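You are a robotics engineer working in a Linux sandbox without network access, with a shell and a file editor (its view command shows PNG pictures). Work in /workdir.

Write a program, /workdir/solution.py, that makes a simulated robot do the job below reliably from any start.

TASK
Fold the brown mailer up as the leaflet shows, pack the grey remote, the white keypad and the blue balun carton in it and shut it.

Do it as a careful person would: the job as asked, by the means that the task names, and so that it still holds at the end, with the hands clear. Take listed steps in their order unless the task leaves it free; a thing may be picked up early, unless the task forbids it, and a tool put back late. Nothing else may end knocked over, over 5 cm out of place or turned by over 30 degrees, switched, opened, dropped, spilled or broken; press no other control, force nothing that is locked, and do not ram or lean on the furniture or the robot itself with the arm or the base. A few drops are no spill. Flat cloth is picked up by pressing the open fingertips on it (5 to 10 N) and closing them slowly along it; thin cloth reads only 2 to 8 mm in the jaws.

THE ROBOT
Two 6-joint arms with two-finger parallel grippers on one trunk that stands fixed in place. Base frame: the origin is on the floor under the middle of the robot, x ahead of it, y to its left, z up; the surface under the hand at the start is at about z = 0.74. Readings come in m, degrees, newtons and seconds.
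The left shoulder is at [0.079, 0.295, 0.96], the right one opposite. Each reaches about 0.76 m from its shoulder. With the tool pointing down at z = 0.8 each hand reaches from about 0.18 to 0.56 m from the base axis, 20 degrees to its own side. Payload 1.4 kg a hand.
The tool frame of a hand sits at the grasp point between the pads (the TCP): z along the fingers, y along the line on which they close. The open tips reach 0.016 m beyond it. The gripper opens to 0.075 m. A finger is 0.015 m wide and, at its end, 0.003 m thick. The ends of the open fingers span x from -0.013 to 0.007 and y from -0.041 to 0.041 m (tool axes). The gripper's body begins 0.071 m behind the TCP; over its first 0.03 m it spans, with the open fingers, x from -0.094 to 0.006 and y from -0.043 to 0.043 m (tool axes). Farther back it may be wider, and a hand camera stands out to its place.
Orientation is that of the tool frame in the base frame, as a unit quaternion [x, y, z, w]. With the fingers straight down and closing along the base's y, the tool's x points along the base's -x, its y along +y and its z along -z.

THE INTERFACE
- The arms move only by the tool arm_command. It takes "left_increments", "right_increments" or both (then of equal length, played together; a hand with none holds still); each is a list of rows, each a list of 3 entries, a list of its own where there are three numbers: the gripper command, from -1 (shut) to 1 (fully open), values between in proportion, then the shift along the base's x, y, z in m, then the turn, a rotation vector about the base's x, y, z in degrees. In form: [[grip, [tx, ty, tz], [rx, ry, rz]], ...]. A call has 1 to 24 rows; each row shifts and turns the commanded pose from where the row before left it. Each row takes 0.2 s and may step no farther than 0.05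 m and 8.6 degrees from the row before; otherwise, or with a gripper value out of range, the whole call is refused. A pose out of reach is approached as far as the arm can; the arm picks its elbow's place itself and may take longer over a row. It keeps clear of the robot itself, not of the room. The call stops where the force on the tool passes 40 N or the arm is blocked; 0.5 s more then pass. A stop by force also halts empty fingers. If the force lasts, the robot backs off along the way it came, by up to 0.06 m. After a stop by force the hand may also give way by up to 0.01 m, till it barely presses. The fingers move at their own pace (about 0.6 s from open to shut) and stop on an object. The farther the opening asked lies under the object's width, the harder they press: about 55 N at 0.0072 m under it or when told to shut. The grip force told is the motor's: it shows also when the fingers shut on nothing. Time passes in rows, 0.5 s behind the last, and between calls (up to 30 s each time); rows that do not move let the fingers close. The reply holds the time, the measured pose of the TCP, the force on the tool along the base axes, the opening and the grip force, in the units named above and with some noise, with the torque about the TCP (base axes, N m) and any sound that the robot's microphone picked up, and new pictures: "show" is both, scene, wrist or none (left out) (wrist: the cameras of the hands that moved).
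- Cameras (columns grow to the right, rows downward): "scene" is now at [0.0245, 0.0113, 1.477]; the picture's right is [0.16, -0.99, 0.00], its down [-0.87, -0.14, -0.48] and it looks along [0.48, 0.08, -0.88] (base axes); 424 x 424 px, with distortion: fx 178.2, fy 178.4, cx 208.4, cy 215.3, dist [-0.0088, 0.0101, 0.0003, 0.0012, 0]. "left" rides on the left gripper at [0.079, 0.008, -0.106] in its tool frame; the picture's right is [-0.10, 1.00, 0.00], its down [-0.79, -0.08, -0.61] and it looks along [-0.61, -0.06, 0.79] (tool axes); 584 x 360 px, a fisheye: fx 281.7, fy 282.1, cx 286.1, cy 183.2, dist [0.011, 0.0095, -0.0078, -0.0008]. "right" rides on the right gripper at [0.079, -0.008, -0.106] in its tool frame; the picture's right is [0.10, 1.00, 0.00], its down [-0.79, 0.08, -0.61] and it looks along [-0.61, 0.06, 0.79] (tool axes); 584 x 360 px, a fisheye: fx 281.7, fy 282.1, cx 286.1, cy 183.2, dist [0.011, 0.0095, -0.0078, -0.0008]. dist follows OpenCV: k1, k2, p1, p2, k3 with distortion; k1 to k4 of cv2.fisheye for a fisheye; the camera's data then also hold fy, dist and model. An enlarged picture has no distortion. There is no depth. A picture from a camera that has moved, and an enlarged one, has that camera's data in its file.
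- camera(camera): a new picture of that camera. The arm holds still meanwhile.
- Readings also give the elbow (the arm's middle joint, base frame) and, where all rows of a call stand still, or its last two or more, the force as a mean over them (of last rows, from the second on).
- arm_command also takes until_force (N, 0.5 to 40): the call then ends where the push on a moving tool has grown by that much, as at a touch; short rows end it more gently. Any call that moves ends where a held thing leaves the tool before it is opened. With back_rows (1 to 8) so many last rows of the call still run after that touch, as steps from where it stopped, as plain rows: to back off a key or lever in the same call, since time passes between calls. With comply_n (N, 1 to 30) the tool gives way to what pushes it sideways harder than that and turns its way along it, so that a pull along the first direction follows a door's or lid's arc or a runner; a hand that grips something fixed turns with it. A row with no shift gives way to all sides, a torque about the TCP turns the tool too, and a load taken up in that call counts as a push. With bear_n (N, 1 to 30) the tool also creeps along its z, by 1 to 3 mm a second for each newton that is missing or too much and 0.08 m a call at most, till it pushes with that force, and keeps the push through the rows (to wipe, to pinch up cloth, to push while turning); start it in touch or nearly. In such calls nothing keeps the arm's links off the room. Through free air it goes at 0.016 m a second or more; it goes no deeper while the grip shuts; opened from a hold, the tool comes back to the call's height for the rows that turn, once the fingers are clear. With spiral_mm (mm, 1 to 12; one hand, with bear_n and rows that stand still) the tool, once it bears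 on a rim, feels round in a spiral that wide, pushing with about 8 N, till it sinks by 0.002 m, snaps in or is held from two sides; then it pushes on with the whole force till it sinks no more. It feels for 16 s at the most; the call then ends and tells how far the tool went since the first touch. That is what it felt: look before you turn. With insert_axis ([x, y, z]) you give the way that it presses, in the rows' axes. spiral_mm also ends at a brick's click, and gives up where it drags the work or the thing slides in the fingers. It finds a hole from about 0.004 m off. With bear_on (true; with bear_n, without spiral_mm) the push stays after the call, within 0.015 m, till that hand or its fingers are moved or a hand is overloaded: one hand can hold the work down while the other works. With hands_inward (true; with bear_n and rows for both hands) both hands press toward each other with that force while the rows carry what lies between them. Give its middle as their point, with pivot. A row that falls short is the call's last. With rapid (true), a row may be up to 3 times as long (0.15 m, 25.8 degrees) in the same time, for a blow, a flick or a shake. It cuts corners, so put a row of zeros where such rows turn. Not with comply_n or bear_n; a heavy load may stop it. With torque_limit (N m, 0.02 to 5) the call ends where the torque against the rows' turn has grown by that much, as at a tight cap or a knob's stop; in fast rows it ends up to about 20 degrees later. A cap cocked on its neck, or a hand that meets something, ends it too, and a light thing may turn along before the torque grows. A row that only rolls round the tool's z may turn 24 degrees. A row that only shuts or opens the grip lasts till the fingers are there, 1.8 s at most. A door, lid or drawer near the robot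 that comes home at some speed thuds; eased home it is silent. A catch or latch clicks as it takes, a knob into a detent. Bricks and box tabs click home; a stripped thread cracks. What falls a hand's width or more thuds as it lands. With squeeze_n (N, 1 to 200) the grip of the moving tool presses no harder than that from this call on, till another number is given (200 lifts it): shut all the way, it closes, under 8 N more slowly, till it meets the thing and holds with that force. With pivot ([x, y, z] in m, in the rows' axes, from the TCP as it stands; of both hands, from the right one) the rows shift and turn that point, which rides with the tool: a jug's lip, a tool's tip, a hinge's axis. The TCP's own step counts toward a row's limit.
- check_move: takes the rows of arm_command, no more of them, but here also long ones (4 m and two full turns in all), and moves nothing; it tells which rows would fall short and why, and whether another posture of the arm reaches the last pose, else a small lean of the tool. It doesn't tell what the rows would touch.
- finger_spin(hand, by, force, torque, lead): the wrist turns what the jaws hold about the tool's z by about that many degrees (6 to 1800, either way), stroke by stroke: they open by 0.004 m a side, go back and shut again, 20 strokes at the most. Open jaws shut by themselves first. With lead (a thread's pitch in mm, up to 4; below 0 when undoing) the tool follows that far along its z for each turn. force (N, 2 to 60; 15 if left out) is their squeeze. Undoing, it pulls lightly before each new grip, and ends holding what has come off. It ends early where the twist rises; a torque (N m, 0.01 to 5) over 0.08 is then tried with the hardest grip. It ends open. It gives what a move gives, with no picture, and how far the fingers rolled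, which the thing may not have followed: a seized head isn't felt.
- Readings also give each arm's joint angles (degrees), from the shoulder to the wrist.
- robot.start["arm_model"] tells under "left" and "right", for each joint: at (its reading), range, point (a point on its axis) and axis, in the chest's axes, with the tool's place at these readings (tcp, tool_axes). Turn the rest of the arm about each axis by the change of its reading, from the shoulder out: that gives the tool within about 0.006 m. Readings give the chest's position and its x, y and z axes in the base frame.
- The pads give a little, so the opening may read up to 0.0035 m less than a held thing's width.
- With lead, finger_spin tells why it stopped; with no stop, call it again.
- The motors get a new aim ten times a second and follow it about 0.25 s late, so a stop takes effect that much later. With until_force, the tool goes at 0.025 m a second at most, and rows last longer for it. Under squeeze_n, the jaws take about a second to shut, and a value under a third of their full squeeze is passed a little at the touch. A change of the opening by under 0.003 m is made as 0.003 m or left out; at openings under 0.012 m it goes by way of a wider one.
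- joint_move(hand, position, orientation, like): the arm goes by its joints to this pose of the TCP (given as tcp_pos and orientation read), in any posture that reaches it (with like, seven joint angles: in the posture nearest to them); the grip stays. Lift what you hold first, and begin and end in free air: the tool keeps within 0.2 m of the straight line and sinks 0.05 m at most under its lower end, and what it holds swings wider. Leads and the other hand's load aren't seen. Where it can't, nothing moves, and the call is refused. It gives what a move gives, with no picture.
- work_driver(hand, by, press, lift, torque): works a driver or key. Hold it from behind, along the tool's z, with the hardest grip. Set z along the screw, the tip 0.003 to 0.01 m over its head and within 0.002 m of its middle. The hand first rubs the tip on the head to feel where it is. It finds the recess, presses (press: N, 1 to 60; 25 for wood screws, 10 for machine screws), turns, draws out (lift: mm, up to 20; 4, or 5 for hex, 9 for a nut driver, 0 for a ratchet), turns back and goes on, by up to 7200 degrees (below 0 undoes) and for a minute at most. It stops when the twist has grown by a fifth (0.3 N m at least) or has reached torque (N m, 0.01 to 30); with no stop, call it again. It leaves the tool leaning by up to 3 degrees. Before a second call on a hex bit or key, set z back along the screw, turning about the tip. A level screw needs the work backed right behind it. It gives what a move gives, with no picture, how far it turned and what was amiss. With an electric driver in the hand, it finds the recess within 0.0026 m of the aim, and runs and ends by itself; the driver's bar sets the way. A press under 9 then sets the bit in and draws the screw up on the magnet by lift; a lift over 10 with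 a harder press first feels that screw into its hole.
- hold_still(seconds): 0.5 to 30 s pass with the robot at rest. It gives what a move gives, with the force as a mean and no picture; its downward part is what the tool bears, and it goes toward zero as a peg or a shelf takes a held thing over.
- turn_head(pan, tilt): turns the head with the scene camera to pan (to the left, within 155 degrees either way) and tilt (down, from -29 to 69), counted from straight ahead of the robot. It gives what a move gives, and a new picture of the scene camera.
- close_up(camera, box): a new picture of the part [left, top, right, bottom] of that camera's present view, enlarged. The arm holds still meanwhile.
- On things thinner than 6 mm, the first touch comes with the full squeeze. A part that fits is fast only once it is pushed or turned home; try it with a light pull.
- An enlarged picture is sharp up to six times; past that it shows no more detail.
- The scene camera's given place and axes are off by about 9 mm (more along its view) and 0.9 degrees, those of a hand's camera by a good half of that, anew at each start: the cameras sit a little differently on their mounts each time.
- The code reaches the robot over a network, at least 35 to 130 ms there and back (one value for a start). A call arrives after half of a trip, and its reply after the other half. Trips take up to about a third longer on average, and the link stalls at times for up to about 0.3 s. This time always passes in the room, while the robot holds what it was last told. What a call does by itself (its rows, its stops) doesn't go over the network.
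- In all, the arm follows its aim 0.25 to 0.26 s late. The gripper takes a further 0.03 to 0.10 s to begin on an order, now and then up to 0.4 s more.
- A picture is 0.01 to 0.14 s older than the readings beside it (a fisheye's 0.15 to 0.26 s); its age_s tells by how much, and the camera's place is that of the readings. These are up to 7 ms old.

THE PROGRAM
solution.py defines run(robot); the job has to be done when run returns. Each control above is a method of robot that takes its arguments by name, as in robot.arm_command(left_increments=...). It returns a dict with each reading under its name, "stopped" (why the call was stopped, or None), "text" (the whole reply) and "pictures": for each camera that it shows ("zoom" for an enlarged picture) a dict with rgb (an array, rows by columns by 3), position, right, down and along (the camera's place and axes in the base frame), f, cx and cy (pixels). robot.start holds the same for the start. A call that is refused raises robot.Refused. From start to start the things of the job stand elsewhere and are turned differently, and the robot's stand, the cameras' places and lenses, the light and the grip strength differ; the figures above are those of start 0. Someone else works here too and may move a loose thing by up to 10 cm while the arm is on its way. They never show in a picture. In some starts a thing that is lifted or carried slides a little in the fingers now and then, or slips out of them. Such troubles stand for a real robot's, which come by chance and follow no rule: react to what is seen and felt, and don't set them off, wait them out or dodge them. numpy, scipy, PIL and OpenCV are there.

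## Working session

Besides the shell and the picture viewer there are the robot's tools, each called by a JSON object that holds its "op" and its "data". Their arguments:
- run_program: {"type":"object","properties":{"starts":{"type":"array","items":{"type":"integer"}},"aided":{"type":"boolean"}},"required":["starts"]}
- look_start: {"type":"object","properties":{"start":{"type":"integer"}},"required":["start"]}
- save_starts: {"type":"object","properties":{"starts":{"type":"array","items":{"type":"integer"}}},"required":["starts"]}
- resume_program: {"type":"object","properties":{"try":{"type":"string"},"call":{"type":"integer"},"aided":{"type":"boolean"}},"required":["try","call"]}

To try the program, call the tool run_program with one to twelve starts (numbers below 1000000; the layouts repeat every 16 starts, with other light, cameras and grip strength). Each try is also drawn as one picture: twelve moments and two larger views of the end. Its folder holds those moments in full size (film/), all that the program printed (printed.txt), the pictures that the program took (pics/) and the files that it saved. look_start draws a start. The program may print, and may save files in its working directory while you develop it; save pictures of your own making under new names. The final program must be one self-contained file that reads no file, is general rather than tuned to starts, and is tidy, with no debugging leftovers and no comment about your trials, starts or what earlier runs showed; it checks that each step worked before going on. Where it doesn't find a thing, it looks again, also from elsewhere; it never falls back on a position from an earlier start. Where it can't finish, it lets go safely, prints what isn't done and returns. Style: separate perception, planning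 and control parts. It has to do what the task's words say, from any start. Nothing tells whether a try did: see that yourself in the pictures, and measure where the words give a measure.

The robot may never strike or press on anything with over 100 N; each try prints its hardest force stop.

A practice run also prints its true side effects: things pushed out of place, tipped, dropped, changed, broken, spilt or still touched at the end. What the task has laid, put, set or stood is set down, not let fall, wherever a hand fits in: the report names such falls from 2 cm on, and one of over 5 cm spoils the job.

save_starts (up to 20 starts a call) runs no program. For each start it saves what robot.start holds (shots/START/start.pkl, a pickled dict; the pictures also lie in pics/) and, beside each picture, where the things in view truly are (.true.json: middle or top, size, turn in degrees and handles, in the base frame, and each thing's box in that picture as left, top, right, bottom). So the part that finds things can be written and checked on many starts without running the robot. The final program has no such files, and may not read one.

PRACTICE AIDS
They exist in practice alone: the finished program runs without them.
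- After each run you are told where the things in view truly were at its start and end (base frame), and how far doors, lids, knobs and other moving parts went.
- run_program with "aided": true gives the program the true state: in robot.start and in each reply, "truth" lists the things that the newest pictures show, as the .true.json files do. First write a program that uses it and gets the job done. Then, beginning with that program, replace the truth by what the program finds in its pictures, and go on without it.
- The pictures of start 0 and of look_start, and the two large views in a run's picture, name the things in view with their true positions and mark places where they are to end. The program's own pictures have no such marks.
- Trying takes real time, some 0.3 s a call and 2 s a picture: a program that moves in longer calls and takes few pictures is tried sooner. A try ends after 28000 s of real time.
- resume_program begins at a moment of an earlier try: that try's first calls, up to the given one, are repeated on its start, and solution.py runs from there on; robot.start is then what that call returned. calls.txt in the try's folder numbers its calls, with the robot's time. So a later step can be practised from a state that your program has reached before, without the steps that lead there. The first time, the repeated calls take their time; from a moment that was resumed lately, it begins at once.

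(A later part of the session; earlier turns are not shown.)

```bash
cd /workdir; ls; ls dev src; wc -l src/* dev/*.py; cat dev/x5.py; cat dev/mk.sh; cat dev/l.sh
```

```text
__pycache__
dev
pics
runs
shots
solution.py
src
start0
dev:
cal48.pkl
cal49.pkl
cal8.py
ck.py
dq-1.npy
dq1.npy
e1.py
e2.py
e3.py
e4.py
e5.py
e6.py
e7.py
exp.py
g1.py
kin.py
l.sh
lib0.py
mk.sh
model0.py
mont.py
off.py
rec.py
t1.py
t2.py
t3.py
t4.py
t5.py
t6.py
t7.py
t8.py
t9.py
util.py
v1.py
v2.py
v3.py
v4.py
v5.py
v6.py
v7.py
v8.py
v9.py
vb.py
x1.py
x2.py
x3.py
x4.py
x5.py
x6.py
x7.py
xh.py

src:
a_geom.py
b_model.py
c1_vision.py
c2_calibration.py
d_control.py
   211 src/a_geom.py
    56 src/b_model.py
   172 src/c1_vision.py
    55 src/c2_calibration.py
   135 src/d_control.py
     1 dev/cal8.py
    65 dev/ck.py
    26 dev/e1.py
    24 dev/e2.py
    17 dev/e3.py
    21 dev/e4.py
    17 dev/e5.py
    20 dev/e6.py
    18 dev/e7.py
    14 dev/exp.py
    38 dev/g1.py
    29 dev/kin.py
    69 dev/lib0.py
    39 dev/model0.py
    20 dev/mont.py
    95 dev/off.py
    45 dev/rec.py
    14 dev/t1.py
    20 dev/t2.py
    20 dev/t3.py
    27 dev/t4.py
    17 dev/t5.py
    17 dev/t6.py
    24 dev/t7.py
     5 dev/t8.py
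     7 dev/t9.py
    26 dev/util.py
    12 dev/v1.py
     8 dev/v2.py
    31 dev/v3.py
    11 dev/v4.py
    31 dev/v5.py
    12 dev/v6.py
    21 dev/v7.py
    17 dev/v8.py
    24 dev/v9.py
    15 dev/vb.py
    39 dev/x1.py
    21 dev/x2.py
    11 dev/x3.py
    19 dev/x4.py
     2 dev/x5.py
    10 dev/x6.py
    10 dev/x7.py
   408 dev/xh.py
  2066 total
def body():
    r.show('start'); press_top(1); park(1); unpinch(-1); r.camera(camera='scene'); pack(-1,'grey remote',0); pack(1,'white keypad',1); pack(1,'blue balun carton',2); r.zoom(r.box()((0,30,60)),180)
#!/bin/bash
cd /workdir; cat src/*.py dev/rec.py "$@" > solution.py; python3 -m py_compile solution.py
#!/bin/bash
cd /workdir; for d in $(ls -d runs/* | tail -${1:-1}); do echo $d; cut -c1-${2:-210} $d/log.txt; done
```

```bash
cd /workdir; cat src/a_geom.py src/b_model.py
```

```text
import re

import cv2
import numpy as np
from scipy.spatial import ConvexHull
from scipy.spatial.transform import Rotation

# ---------------------------------------------------------------------------
# Geometry. Lengths are millimetres and angles degrees throughout.
# ---------------------------------------------------------------------------

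SIDES = (1, -1)
HAND_NAME = {1: 'right', -1: 'left'}
UP = np.array([0.0, 0.0, 1.0])
TABLE_Z = 740.0


def sin(a):
    return np.sin(np.radians(a))


def cos(a):
    return np.cos(np.radians(a))


def atan2(y, x):
    return np.degrees(np.arctan2(y, x))


def wrap(a, period=360.0):
    return (a + period / 2) % period - period / 2


def vec(*xs):
    return np.array(xs, float)


def norm(v):
    return float(np.linalg.norm(v))


def unit(v):
    return np.asarray(v, float) / norm(v)


def turn(rotation_vector):
    return cv2.Rodrigues(np.radians(np.asarray(rotation_vector, float)))[0]


def turn_z(a):
    return turn((0, 0, a))


def turn_vector(matrix):
    return Rotation.from_matrix(matrix).as_rotvec(degrees=True)


class Pose:
    """A rigid placement: rotation R and position p."""

    def __init__(self, R=None, p=(0, 0, 0)):
        self.R = np.eye(3) if R is None else R
        self.p = np.array(p, float)

    def __matmul__(self, other):
        return Pose(self.R @ other.R, self.R @ other.p + self.p)

    def __call__(self, points):
        return np.asarray(points, float) @ self.R.T + self.p

    def inverse(self):
        return Pose(self.R.T, -self.R.T @ self.p)

    def shifted(self, offset):
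        return Pose(self.R, self.p + offset)

    @property
    def yaw(self):
        return atan2(self.R[1, 0], self.R[0, 0])


def nudged(pose, change):
    """A pose shifted and turned in its own axes."""
    return pose @ Pose(turn(change[3:6]), change[:3])


def flat_pose(x, y, yaw, z=TABLE_Z):
    return Pose(turn_z(yaw), (x, y, z))


def pointing(azimuth, tilt, roll=0.0):
    """Tool axes with the fingers leaning by tilt toward azimuth; at roll 0 the camera trails."""
    z = vec(cos(azimuth) * sin(tilt), sin(azimuth) * sin(tilt), -cos(tilt))
    x = vec(-cos(azimuth) * cos(tilt), -sin(azimuth) * cos(tilt), -sin(tilt))
    return np.column_stack([x, np.cross(z, x), z]) @ turn_z(roll)


# ---------------------------------------------------------------------------
# The arms
# ---------------------------------------------------------------------------

JOINT_RANGE = np.array([[-148, 173], [-88, 118], [2, 175], [-88, 88], [2, 178], [-118, 118]], float)
UPPER_ARM, FOREARM, FOREARM_KINK, WRIST_LINK = 264.0, 252.3, 13.76, 73.7
WRIST_IN_TOOL = vec(-44.0, 0.0, -166.4)
TIP = 16.0
OPEN = 75.0


def shoulder(side):
    return vec(60.0, -300.0 * side, 960.0)


def joints_for(side, tool):
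    """Joint angles that reach a tool pose, or point at it where the arm is too short."""
    reach = tool(WRIST_IN_TOOL) - shoulder(side)
    heading = atan2(reach[1], reach[0])
    out, across = vec(cos(heading), sin(heading), 0), vec(-sin(heading), cos(heading), 0)
    x, z = tool.R[:, 0], tool.R[:, 2]
    pitch = atan2(z @ out, z[2]) % 360
    link = out * sin(pitch) + UP * cos(pitch)
    reach = reach - WRIST_LINK * link
    r, h = reach @ out - 20.0, reach[2]
    c = (r * r + h * h - UPPER_ARM ** 2 - FOREARM ** 2) / (2 * UPPER_ARM * FOREARM)
    bend = np.degrees(np.arccos(np.clip(c, -1, 1)))
    q2 = atan2(r, h) - atan2(FOREARM * sin(bend), UPPER_ARM + FOREARM * cos(bend))
    q3 = bend + FOREARM_KINK
    x0 = np.cross(across, link)
    return vec(side * heading, q2, q3, pitch - q2 - q3, 90 - side * np.degrees(np.arcsin(z @ across)),
               side * atan2(np.cross(x0, x) @ z, x0 @ x))


def arm_shape(side, q):
    """Tool pose and the chain (shoulder, elbow, forearm end, wrist) for joint angles q."""
    heading, pitch = side * q[0], q[1] + q[2] + q[3]
    out, across = vec(cos(heading), sin(heading), 0), vec(-sin(heading), cos(heading), 0)
    chain = [shoulder(side) + 20.0 * out]
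    for length, a in ((UPPER_ARM, q[1]), (FOREARM, q[1] + q[2] - FOREARM_KINK), (WRIST_LINK, pitch)):
        chain.append(chain[-1] + length * (out * sin(a) + UP * cos(a)))
    link = out * sin(pitch) + UP * cos(pitch)
    swing = side * (90 - q[4])
    z, x = link * cos(swing) + across * sin(swing), np.cross(across, link)
    R = np.column_stack([x, np.cross(z, x), z]) @ turn_z(side * q[5])
    return Pose(R, chain[-1] - R @ WRIST_IN_TOOL), np.array(chain)


def joint_margin(side, tool):
    """Degrees left to the nearest joint limit; a nearly straight elbow counts as a limit."""
    q = joints_for(side, tool)
    return min(np.minimum(q - JOINT_RANGE[:, 0], JOINT_RANGE[:, 1] - q).min(), q[2] - FOREARM_KINK - 12)


JOINT_GIVE = np.degrees(1 / vec(350, 400, 550, 35, 17, 11))
HAND_SAG = vec(0, -0.05, -0.03, -0.5, -0.85, -0.2)
HAND_MIDDLE = vec(-25, 0, -120)


def joint_torques(side, q, point, force):
    """Torques (N m) with which the joints press a point of the tool with a force (N)."""
    tool, chain = arm_shape(side, q)
    across = vec(-sin(side * q[0]), cos(side * q[0]), 0)
    axes = [side * UP, across, across, across, side * np.cross(across, unit(chain[3] - chain[2])), side * tool.R[:, 2]]
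    origins = np.array([shoulder(side), *chain, chain[3]])
    return np.cross(axes, tool(point) - origins) @ np.asarray(force, float) / 1000


def bent(side, tool, change):
    """A tool pose after its joints have turned by change(joint angles)."""
    q = joints_for(side, tool)
    before, after = arm_shape(side, q)[0], arm_shape(side, q + change(q))[0]
    return Pose(after.R @ before.R.T @ tool.R, tool.p + after.p - before.p)


def leaning(side, tool, force, point=(0, 0, TIP)):
    """The pose to command so that a point of the tool, blocked where it is, presses with this force (N)."""
    return bent(side, tool, lambda q: JOINT_GIVE * joint_torques(side, q, point, force))


class ArmErrors:
    """How an arm differs from its readings: offsets of its joints, sag of its wrist and the set of its shoulder."""

    def __init__(self, side, offsets=np.zeros(6), stand=Pose()):
        self.side, self.offsets, self.stand = side, offsets, stand

    def _joints(self, q):
        return self.offsets + HAND_SAG * joint_torques(self.side, q, HAND_MIDDLE, 9.81 * UP)

    def true(self, read):
        return self.stand @ bent(self.side, read, self._joints)

    def read(self, true):
        return bent(self.side, self.stand.inverse() @ true, lambda q: -self._joints(q - self._joints(q)))


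HAND_BALLS = np.array([(0, 0, 0, 19), (-80, -35, -80, 17), (-80, 35, -80, 17), (-10, -35, -80, 25), (-10, 35, -80, 25),
                       (82, 0, -120, 30), (-44, 0, -166, 42)], float)


def arm_balls(side, tool):
    """Balls (middle and radius) that cover a hand and its forearm."""
    chain = arm_shape(side, joints_for(side, tool))[1]
    forearm = [(*(chain[2] + t * (chain[1] - chain[2])), 42) for t in (0, 0.25, 0.5, 0.75, 1)]
    return np.vstack([np.column_stack([tool(HAND_BALLS[:, :3]), HAND_BALLS[:, 3]]), forearm])


def body_clearance(side, tool):
    """Room between a hand and the robot's own plate and shoulders."""
    x, y, z, radius = arm_balls(side, tool)[:-3].T
    plate = np.stack([x - 170, z - 868], -1)
    plate = np.linalg.norm(np.maximum(plate, 0), axis=-1) + np.minimum(plate.max(-1), 0)
    shoulders = np.linalg.norm([x - 15, np.abs(y) - 300, np.maximum(z - 950, 0)], axis=0) - 111
    return (np.minimum(plate, shoulders) - radius).min()


# ---------------------------------------------------------------------------
# The mailer. Its frame lies on the table under the middle of its floor: x to the right, y toward the lid.
# Every panel is given where it lies in the flat blank; a fold is 0 when flat and 90 when the mailer is shut.
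# ---------------------------------------------------------------------------

CARD = 3.0
HALF_WIDTH, HALF_DEPTH, WALL_HEIGHT = 98.3, 56.5, 67.0


def arc(x, y, radius, angles):
    return [(x + radius * cos(a), y + radius * sin(a)) for a in angles]


def mirrored(points):
    return [(-x, y) for x, y in reversed(points)]


def make_panels():
    """name: (parent, point on the crease, axis of the fold, anticlockwise outline)."""
    middle = {
        'floor': (None, 0, [(98.3, -56.5), (98.3, 56.5)]),
        'front': ('floor', -56.5, arc(0, -123, 11, (80, 50, 25, 0)) + [(94.8, -123), (94.8, -56.5)]),
        'back': ('floor', 56.5, [(94.8, 56.5), (94.8, 123.4)]),
        'lid': ('back', 123.4, [(87.1, 123.4), (87.1, 232.8)]),
        'tuck': ('lid', 232.8, [(82.3, 232.8)] + arc(62.3, 273.8, 20, (0, 22, 45, 68, 90)))}
    right = {
        'front ear': ('front', 94.8, [(94.8, -121), (121, -120), (146.5, -107), (146.5, -63), (143, -59.5), (94.8, -59.5)]),
        'back ear': ('back', 94.8, [(94.8, 59.5), (143, 59.5), (146.5, 63), (146.5, 107), (121, 120), (94.8, 121)]),
        'wing': ('lid', 87.1, [(87.1, 126.5), (100, 128.5), (113, 135.5), (128, 151), (144.5, 174), (144.5, 208), (87.1, 227)]),
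        'outer': ('floor', 98.3, [(98.3, -57.5), (165.3, -57.5), (165.3, 57.5), (98.3, 57.5)]),
        'top': ('outer', 165.3, [(165.3, -53.6), (172.2, -53.6), (172.2, 53.6), (165.3, 53.6)]),
        'inner': ('top', 172.2, [(172.2, -53.6), (237, -50.7), (237, 50.7), (172.2, 53.6)])}
    panels = {name: (parent, vec(0, y, CARD / 2), vec(np.sign(y), 0, 0), np.array(half + mirrored(half)))
              for name, (parent, y, half) in middle.items()}
    for side in SIDES:
        for name, (parent, x, outline) in right.items():
            panels[name, side] = ((parent, side) if parent in right else parent, vec(side * x, 0, CARD / 2), vec(0, -side, 0),
                                  np.array(outline if side > 0 else mirrored(outline)))
    return panels


PANELS = make_panels()


def panel_frames(place, folds):
    """Where each panel is when the floor lies at place and the creases are folded so far."""
    frames = {}
    for name, (parent, crease, axis, _) in PANELS.items():
        if parent is None:
            frames[name] = place
        else:
            R = turn(axis * folds.get(name, 0.0))
            frames[name] = frames[parent] @ Pose(R, crease - R @ crease)
    return frames
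```

```bash
cd /workdir; cat src/d_control.py dev/rec.py dev/cal8.py
```

```text
# ---------------------------------------------------------------------------
# Control
# ---------------------------------------------------------------------------

ROW_TIME, ROWS_PER_CALL, ROW_TURN = 0.2, 24, 7.2
FAST, SLOW, CREEP = 200.0, 60.0, 25.0
FRICTION_LAG = vec(0.05, 0.22, 0.15, 0.57, 0.45, 0.47)
ARM_SAG = 2.0 * UP


class Setback(Exception):
    """A step did not go as planned."""


class Arms:
    """Drives both arms to true poses: it allows for their calibration, their sag and their joints' friction."""

    def __init__(self, robot):
        self.robot = robot
        self.reading = robot.start
        self.errors = {s: ArmErrors(s) for s in SIDES}
        self.lead = {s: np.zeros(6) for s in SIDES}
        self.opening = {s: self.gap(s) if self.gap(s) > 4 else 0.0 for s in SIDES}
        self.aim, self.sent = {}, {}
        for side in SIDES:
            self._take_stock(side)

    def read_tool(self, side):
        name = HAND_NAME[side]
        return Pose(Rotation.from_quat(self.reading[name + '_orientation']).as_matrix(),
                    1000 * np.array(self.reading[name + '_tcp_pos']))

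    def tool(self, side):
        return self.errors[side].true(self.read_tool(side))

    def gap(self, side):
        return 1000 * self.reading[HAND_NAME[side] + '_finger_gap']

    def force(self, side):
        return np.array(self.reading[HAND_NAME[side] + '_ft_force'])

    def wait(self, seconds):
        self.reading = self.robot.hold_still(seconds=seconds)

    def _command(self, side, read):
        return bent(side, read, lambda q: self.lead[side]).shifted(ARM_SAG)

    def _take_stock(self, side):
        """Works out from a resting, free hand what it was last told."""
        self.aim[side], self.sent[side] = self.tool(side), self._command(side, self.read_tool(side))

    def _between(self, side, a, b, speed):
        """Poses from a to b, one a row. Wide turns follow the joints, so that they stay within range."""
        swing = turn_vector(b.R @ a.R.T)
        qa, qb = joints_for(side, a), joints_for(side, b)
        by_joints = norm(swing) > 30
        n = max(1, int(np.ceil(max(norm(b.p - a.p) / (speed * ROW_TIME), norm(swing) / ROW_TURN) - 1e-6)))
        while True:
            steps = np.arange(1, n + 1) / n
            turns = [arm_shape(side, qa + t * (qb - qa))[0].R if by_joints else turn(t * swing) @ a.R for t in steps]
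            turns[-1] = b.R
            if all(norm(turn_vector(v @ u.T)) <= ROW_TURN + 0.1 for u, v in zip([a.R] + turns, turns)):
                return [Pose(R, a.p + t * (b.p - a.p)) for R, t in zip(turns, steps)]
            n += 1

    def _steps(self, side, path, speed):
        """Pose and opening for each row of a path of poses; a plain number in it sets the opening from there on."""
        steps, at, opening = [], self.aim[side], self.opening[side]
        for item in path:
            if isinstance(item, Pose):
                steps, at = steps + [(pose, opening) for pose in self._between(side, at, item, speed)], item
            else:
                opening = float(item)
        return steps if isinstance(path[-1], Pose) else steps + [(at, opening)]

    def _row(self, side, pose, opening):
        shift = swing = np.zeros(3)
        if pose is not self.aim[side]:
            before, after = self.errors[side].read(self.aim[side]), self.errors[side].read(pose)
            travel = joints_for(side, after) - joints_for(side, before)
            self.lead[side] = np.clip(self.lead[side] + 3 * travel, -FRICTION_LAG, FRICTION_LAG)
            last, command = self.sent[side], self._command(side, after)
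            shift, swing = command.p - last.p, turn_vector(command.R @ last.R.T)
            shift, swing = shift / max(1, norm(shift) / 49.5), swing / max(1, norm(swing) / 8.5)
            self.aim[side], self.sent[side] = pose, Pose(turn(swing) @ last.R, last.p + shift)
        self.opening[side] = opening
        return [2 * opening / OPEN - 1, (shift / 1000).tolist(), swing.tolist()]

    def move_both(self, paths, speed=FAST, holding=False, **options):
        """Plays a path for each hand. True where they ran to their end. Card that slides off a finger is no
        reason to stop, unless the hand is holding something."""
        steps = {s: self._steps(s, path, speed) for s, path in paths.items()}
        length, done = max(len(own) for own in steps.values()), 0
        steps = {s: own + own[-1:] * (length - len(own)) for s, own in steps.items()}
        while done < length:
            rows = {HAND_NAME[s] + '_increments': [self._row(s, *step) for step in own[done:done + ROWS_PER_CALL]]
                    for s, own in steps.items()}
            self.reading = self.robot.arm_command(show='none', **rows, **options)
            stop = self.reading['stopped']
            for side in steps:
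                if stop or any(key.startswith(HAND_NAME[side] + ' hand out of reach') for key in self.reading):
                    self.aim[side], self.sent[side] = self.tool(side), self.read_tool(side)
            if not stop:
                done += ROWS_PER_CALL
                continue
            slip = re.search(r'row (\d+).*left the tool', stop)
            if holding or not slip:
                return False
            done += max(1, min(int(slip.group(1)), length - done - 1))
        return True

    def move(self, side, *path, speed=FAST, **options):
        return self.move_both({side: path}, speed, **options)

    def follow(self, side, *path, speed=SLOW, **options):
        return self.move_both({side: path}, speed, **options)

    def shift(self, side, offset, **options):
        return self.follow(side, self.aim[side].shifted(offset), **options)

    def settle(self, side, tolerance=1.5, tries=2):
        """Corrects a free hand until it rests where it aims."""
        goal = self.aim[side]
        for _ in range(tries):
            self.wait(0.5)
            if norm(goal.p - self.tool(side).p) < tolerance:
                return
            self._take_stock(side)
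            self.follow(side, goal)

    def touch(self, side, depth, force=9):
        """Lowers the hand until it meets something."""
        return not self.shift(side, -UP * depth, speed=CREEP, until_force=force)


import pickle as _pickle
np.set_printoptions(precision=1, suppress=True, linewidth=200)
_LOG = open('log.txt', 'w')
def dbg(*a):
    _LOG.write(' '.join(('%.1f' % x) if isinstance(x, float) else str(x) for x in a) + '\n'); _LOG.flush()
_NAMES = {'front wall': 'front', 'back wall': 'back', 'lid': 'lid', 'tuck flap': 'tuck'}
for _s, _k in (('right', 'R'), ('left', 'L')):
    _NAMES.update({_s + ' front ear': 'fear' + _k, _s + ' back ear': 'bear' + _k, _s + ' outer wall': 'outer' + _k, _s + ' wall top': 'top' + _k, _s + ' inner wall': 'inner' + _k, _s + ' lid wing': 'wing' + _k})
class Rec:
    """dev wrapper: keeps truth, logs stops and saves a record of calls"""
    def __init__(s, robot):
        s._r = robot; s.Refused = robot.Refused; s.truth = {}; s.ang = {}; s.calls = []; s.n = 0; s.t = 0; s.fresh = set()
        s.start = dict(robot.start); s._take('start', {}, robot.start)
        s.start.update(s.hold_still(seconds=0.5))
    def _take(s, name, kw, r):
        s.t = r.get('time_s', s.t)
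        if r.get('truth'): s.fresh = set()
        for t in r.get('truth', []) or []:
            n = t['name'].replace('brown mailer ', ''); s.truth[n] = t
            if 'now' in t: s.ang[_NAMES.get(n, n)] = t['now']; s.fresh.add(_NAMES.get(n, n))
        if r.get('stopped') and 'until_force' not in kw: dbg('  STOP', s.n, r['stopped'][:90])
        for k, v in r.items():
            if k not in ('text', 'stopped') and (isinstance(v, str) or 'sound' in k) and 'times' not in k and 'stopped in' not in k and 'so far' not in k and k not in ('taken', 'stops so far') and s.__dict__.setdefault('notes', []).append(k) is None and (s.notes.count(k) < 4 or k == 'heard'): dbg('  NOTE', s.n, k, ':', str(v)[:150])
        s.calls.append(dict(n=s.n, name=name, kw=kw, ang=dict(s.ang), fresh=set(s.fresh), box=s.truth.get('brown mailer'),
                            r={k: v for k, v in r.items() if k not in ('pictures', 'text', 'truth', 'arm_model')}, pics=list(r.get('pictures', {}) or {}),
                            items={k: v for k, v in s.truth.items() if k in ('grey remote', 'white keypad', 'blue balun carton')}))
    def __getattr__(s, name):
        f = getattr(s._r, name)
        def call(**kw):
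            r = f(**kw); s.n += 1; s._take(name, kw, r); return r
        return call
    def save(s): _pickle.dump(s.calls, open('rec.pkl', 'wb'))
    def box(s):
        t = s.truth['brown mailer']; B = flat_pose(1000 * t['centre'][0], 1000 * t['centre'][1], t['yaw'])
        return B @ Pose(None, (0, -56.5 * (1 - cos(t['tilt'])), 0))
    def show(s, tag=''):
        t = s.truth.get('brown mailer')
        if t: dbg(tag, '#%d t%.0f' % (s.n, s.t), ' '.join('%s%s=%.0f' % (k, '' if k in s.fresh else '?', v) for k, v in s.ang.items() if abs(v) > 0.9), '| box', int(t['centre'][0] * 1000), int(t['centre'][1] * 1000), t['yaw'], ('tilt %s' % t['tilt']) if t['tilt'] else '')
    def zoom(s, X, half_mm):
        if 'scene' not in s.__dict__: s.scene = s.camera(camera='scene')['pictures']['scene']
        p = s.scene; d = np.array(X) / 1000 - p['position']; z = d @ p['along']
        u, v, h = p['cx'] + p['f'] * (d @ p['right']) / z, p['cy'] + p['f'] * (d @ p['down']) / z, p['f'] * half_mm / 1000 / z
        return s.close_up(camera='scene', box=[int(u - h), int(v - h), int(u + h), int(v + h)])
CAL8=({1:ArmErrors(1,np.array([1.435, 0.918, -0.67, -3.678, -0.187, -2.243]),Pose(turn([0.0911, -1.058, -1.1105]),[6.811, 0.718, -1.459])),-1:ArmErrors(-1,np.array([-1.003, 1.203, -0.395, 0.976, 1.706, -1.074]),Pose(turn([-0.0694, -1.2747, -1.1734]),[16.434, -4.305, -1.92]))},{1:Pose(turn([-30.5705, -27.4637, 80.5622]),[83.496, -2.89, -115.94]),-1:Pose(turn([-28.1935, -32.0867, 91.7032]),[81.374, 7.501, -113.348])},Pose(turn([0.7556, 0.1667, 0.1017]),[6.548, 4.562, -4.432]))
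```

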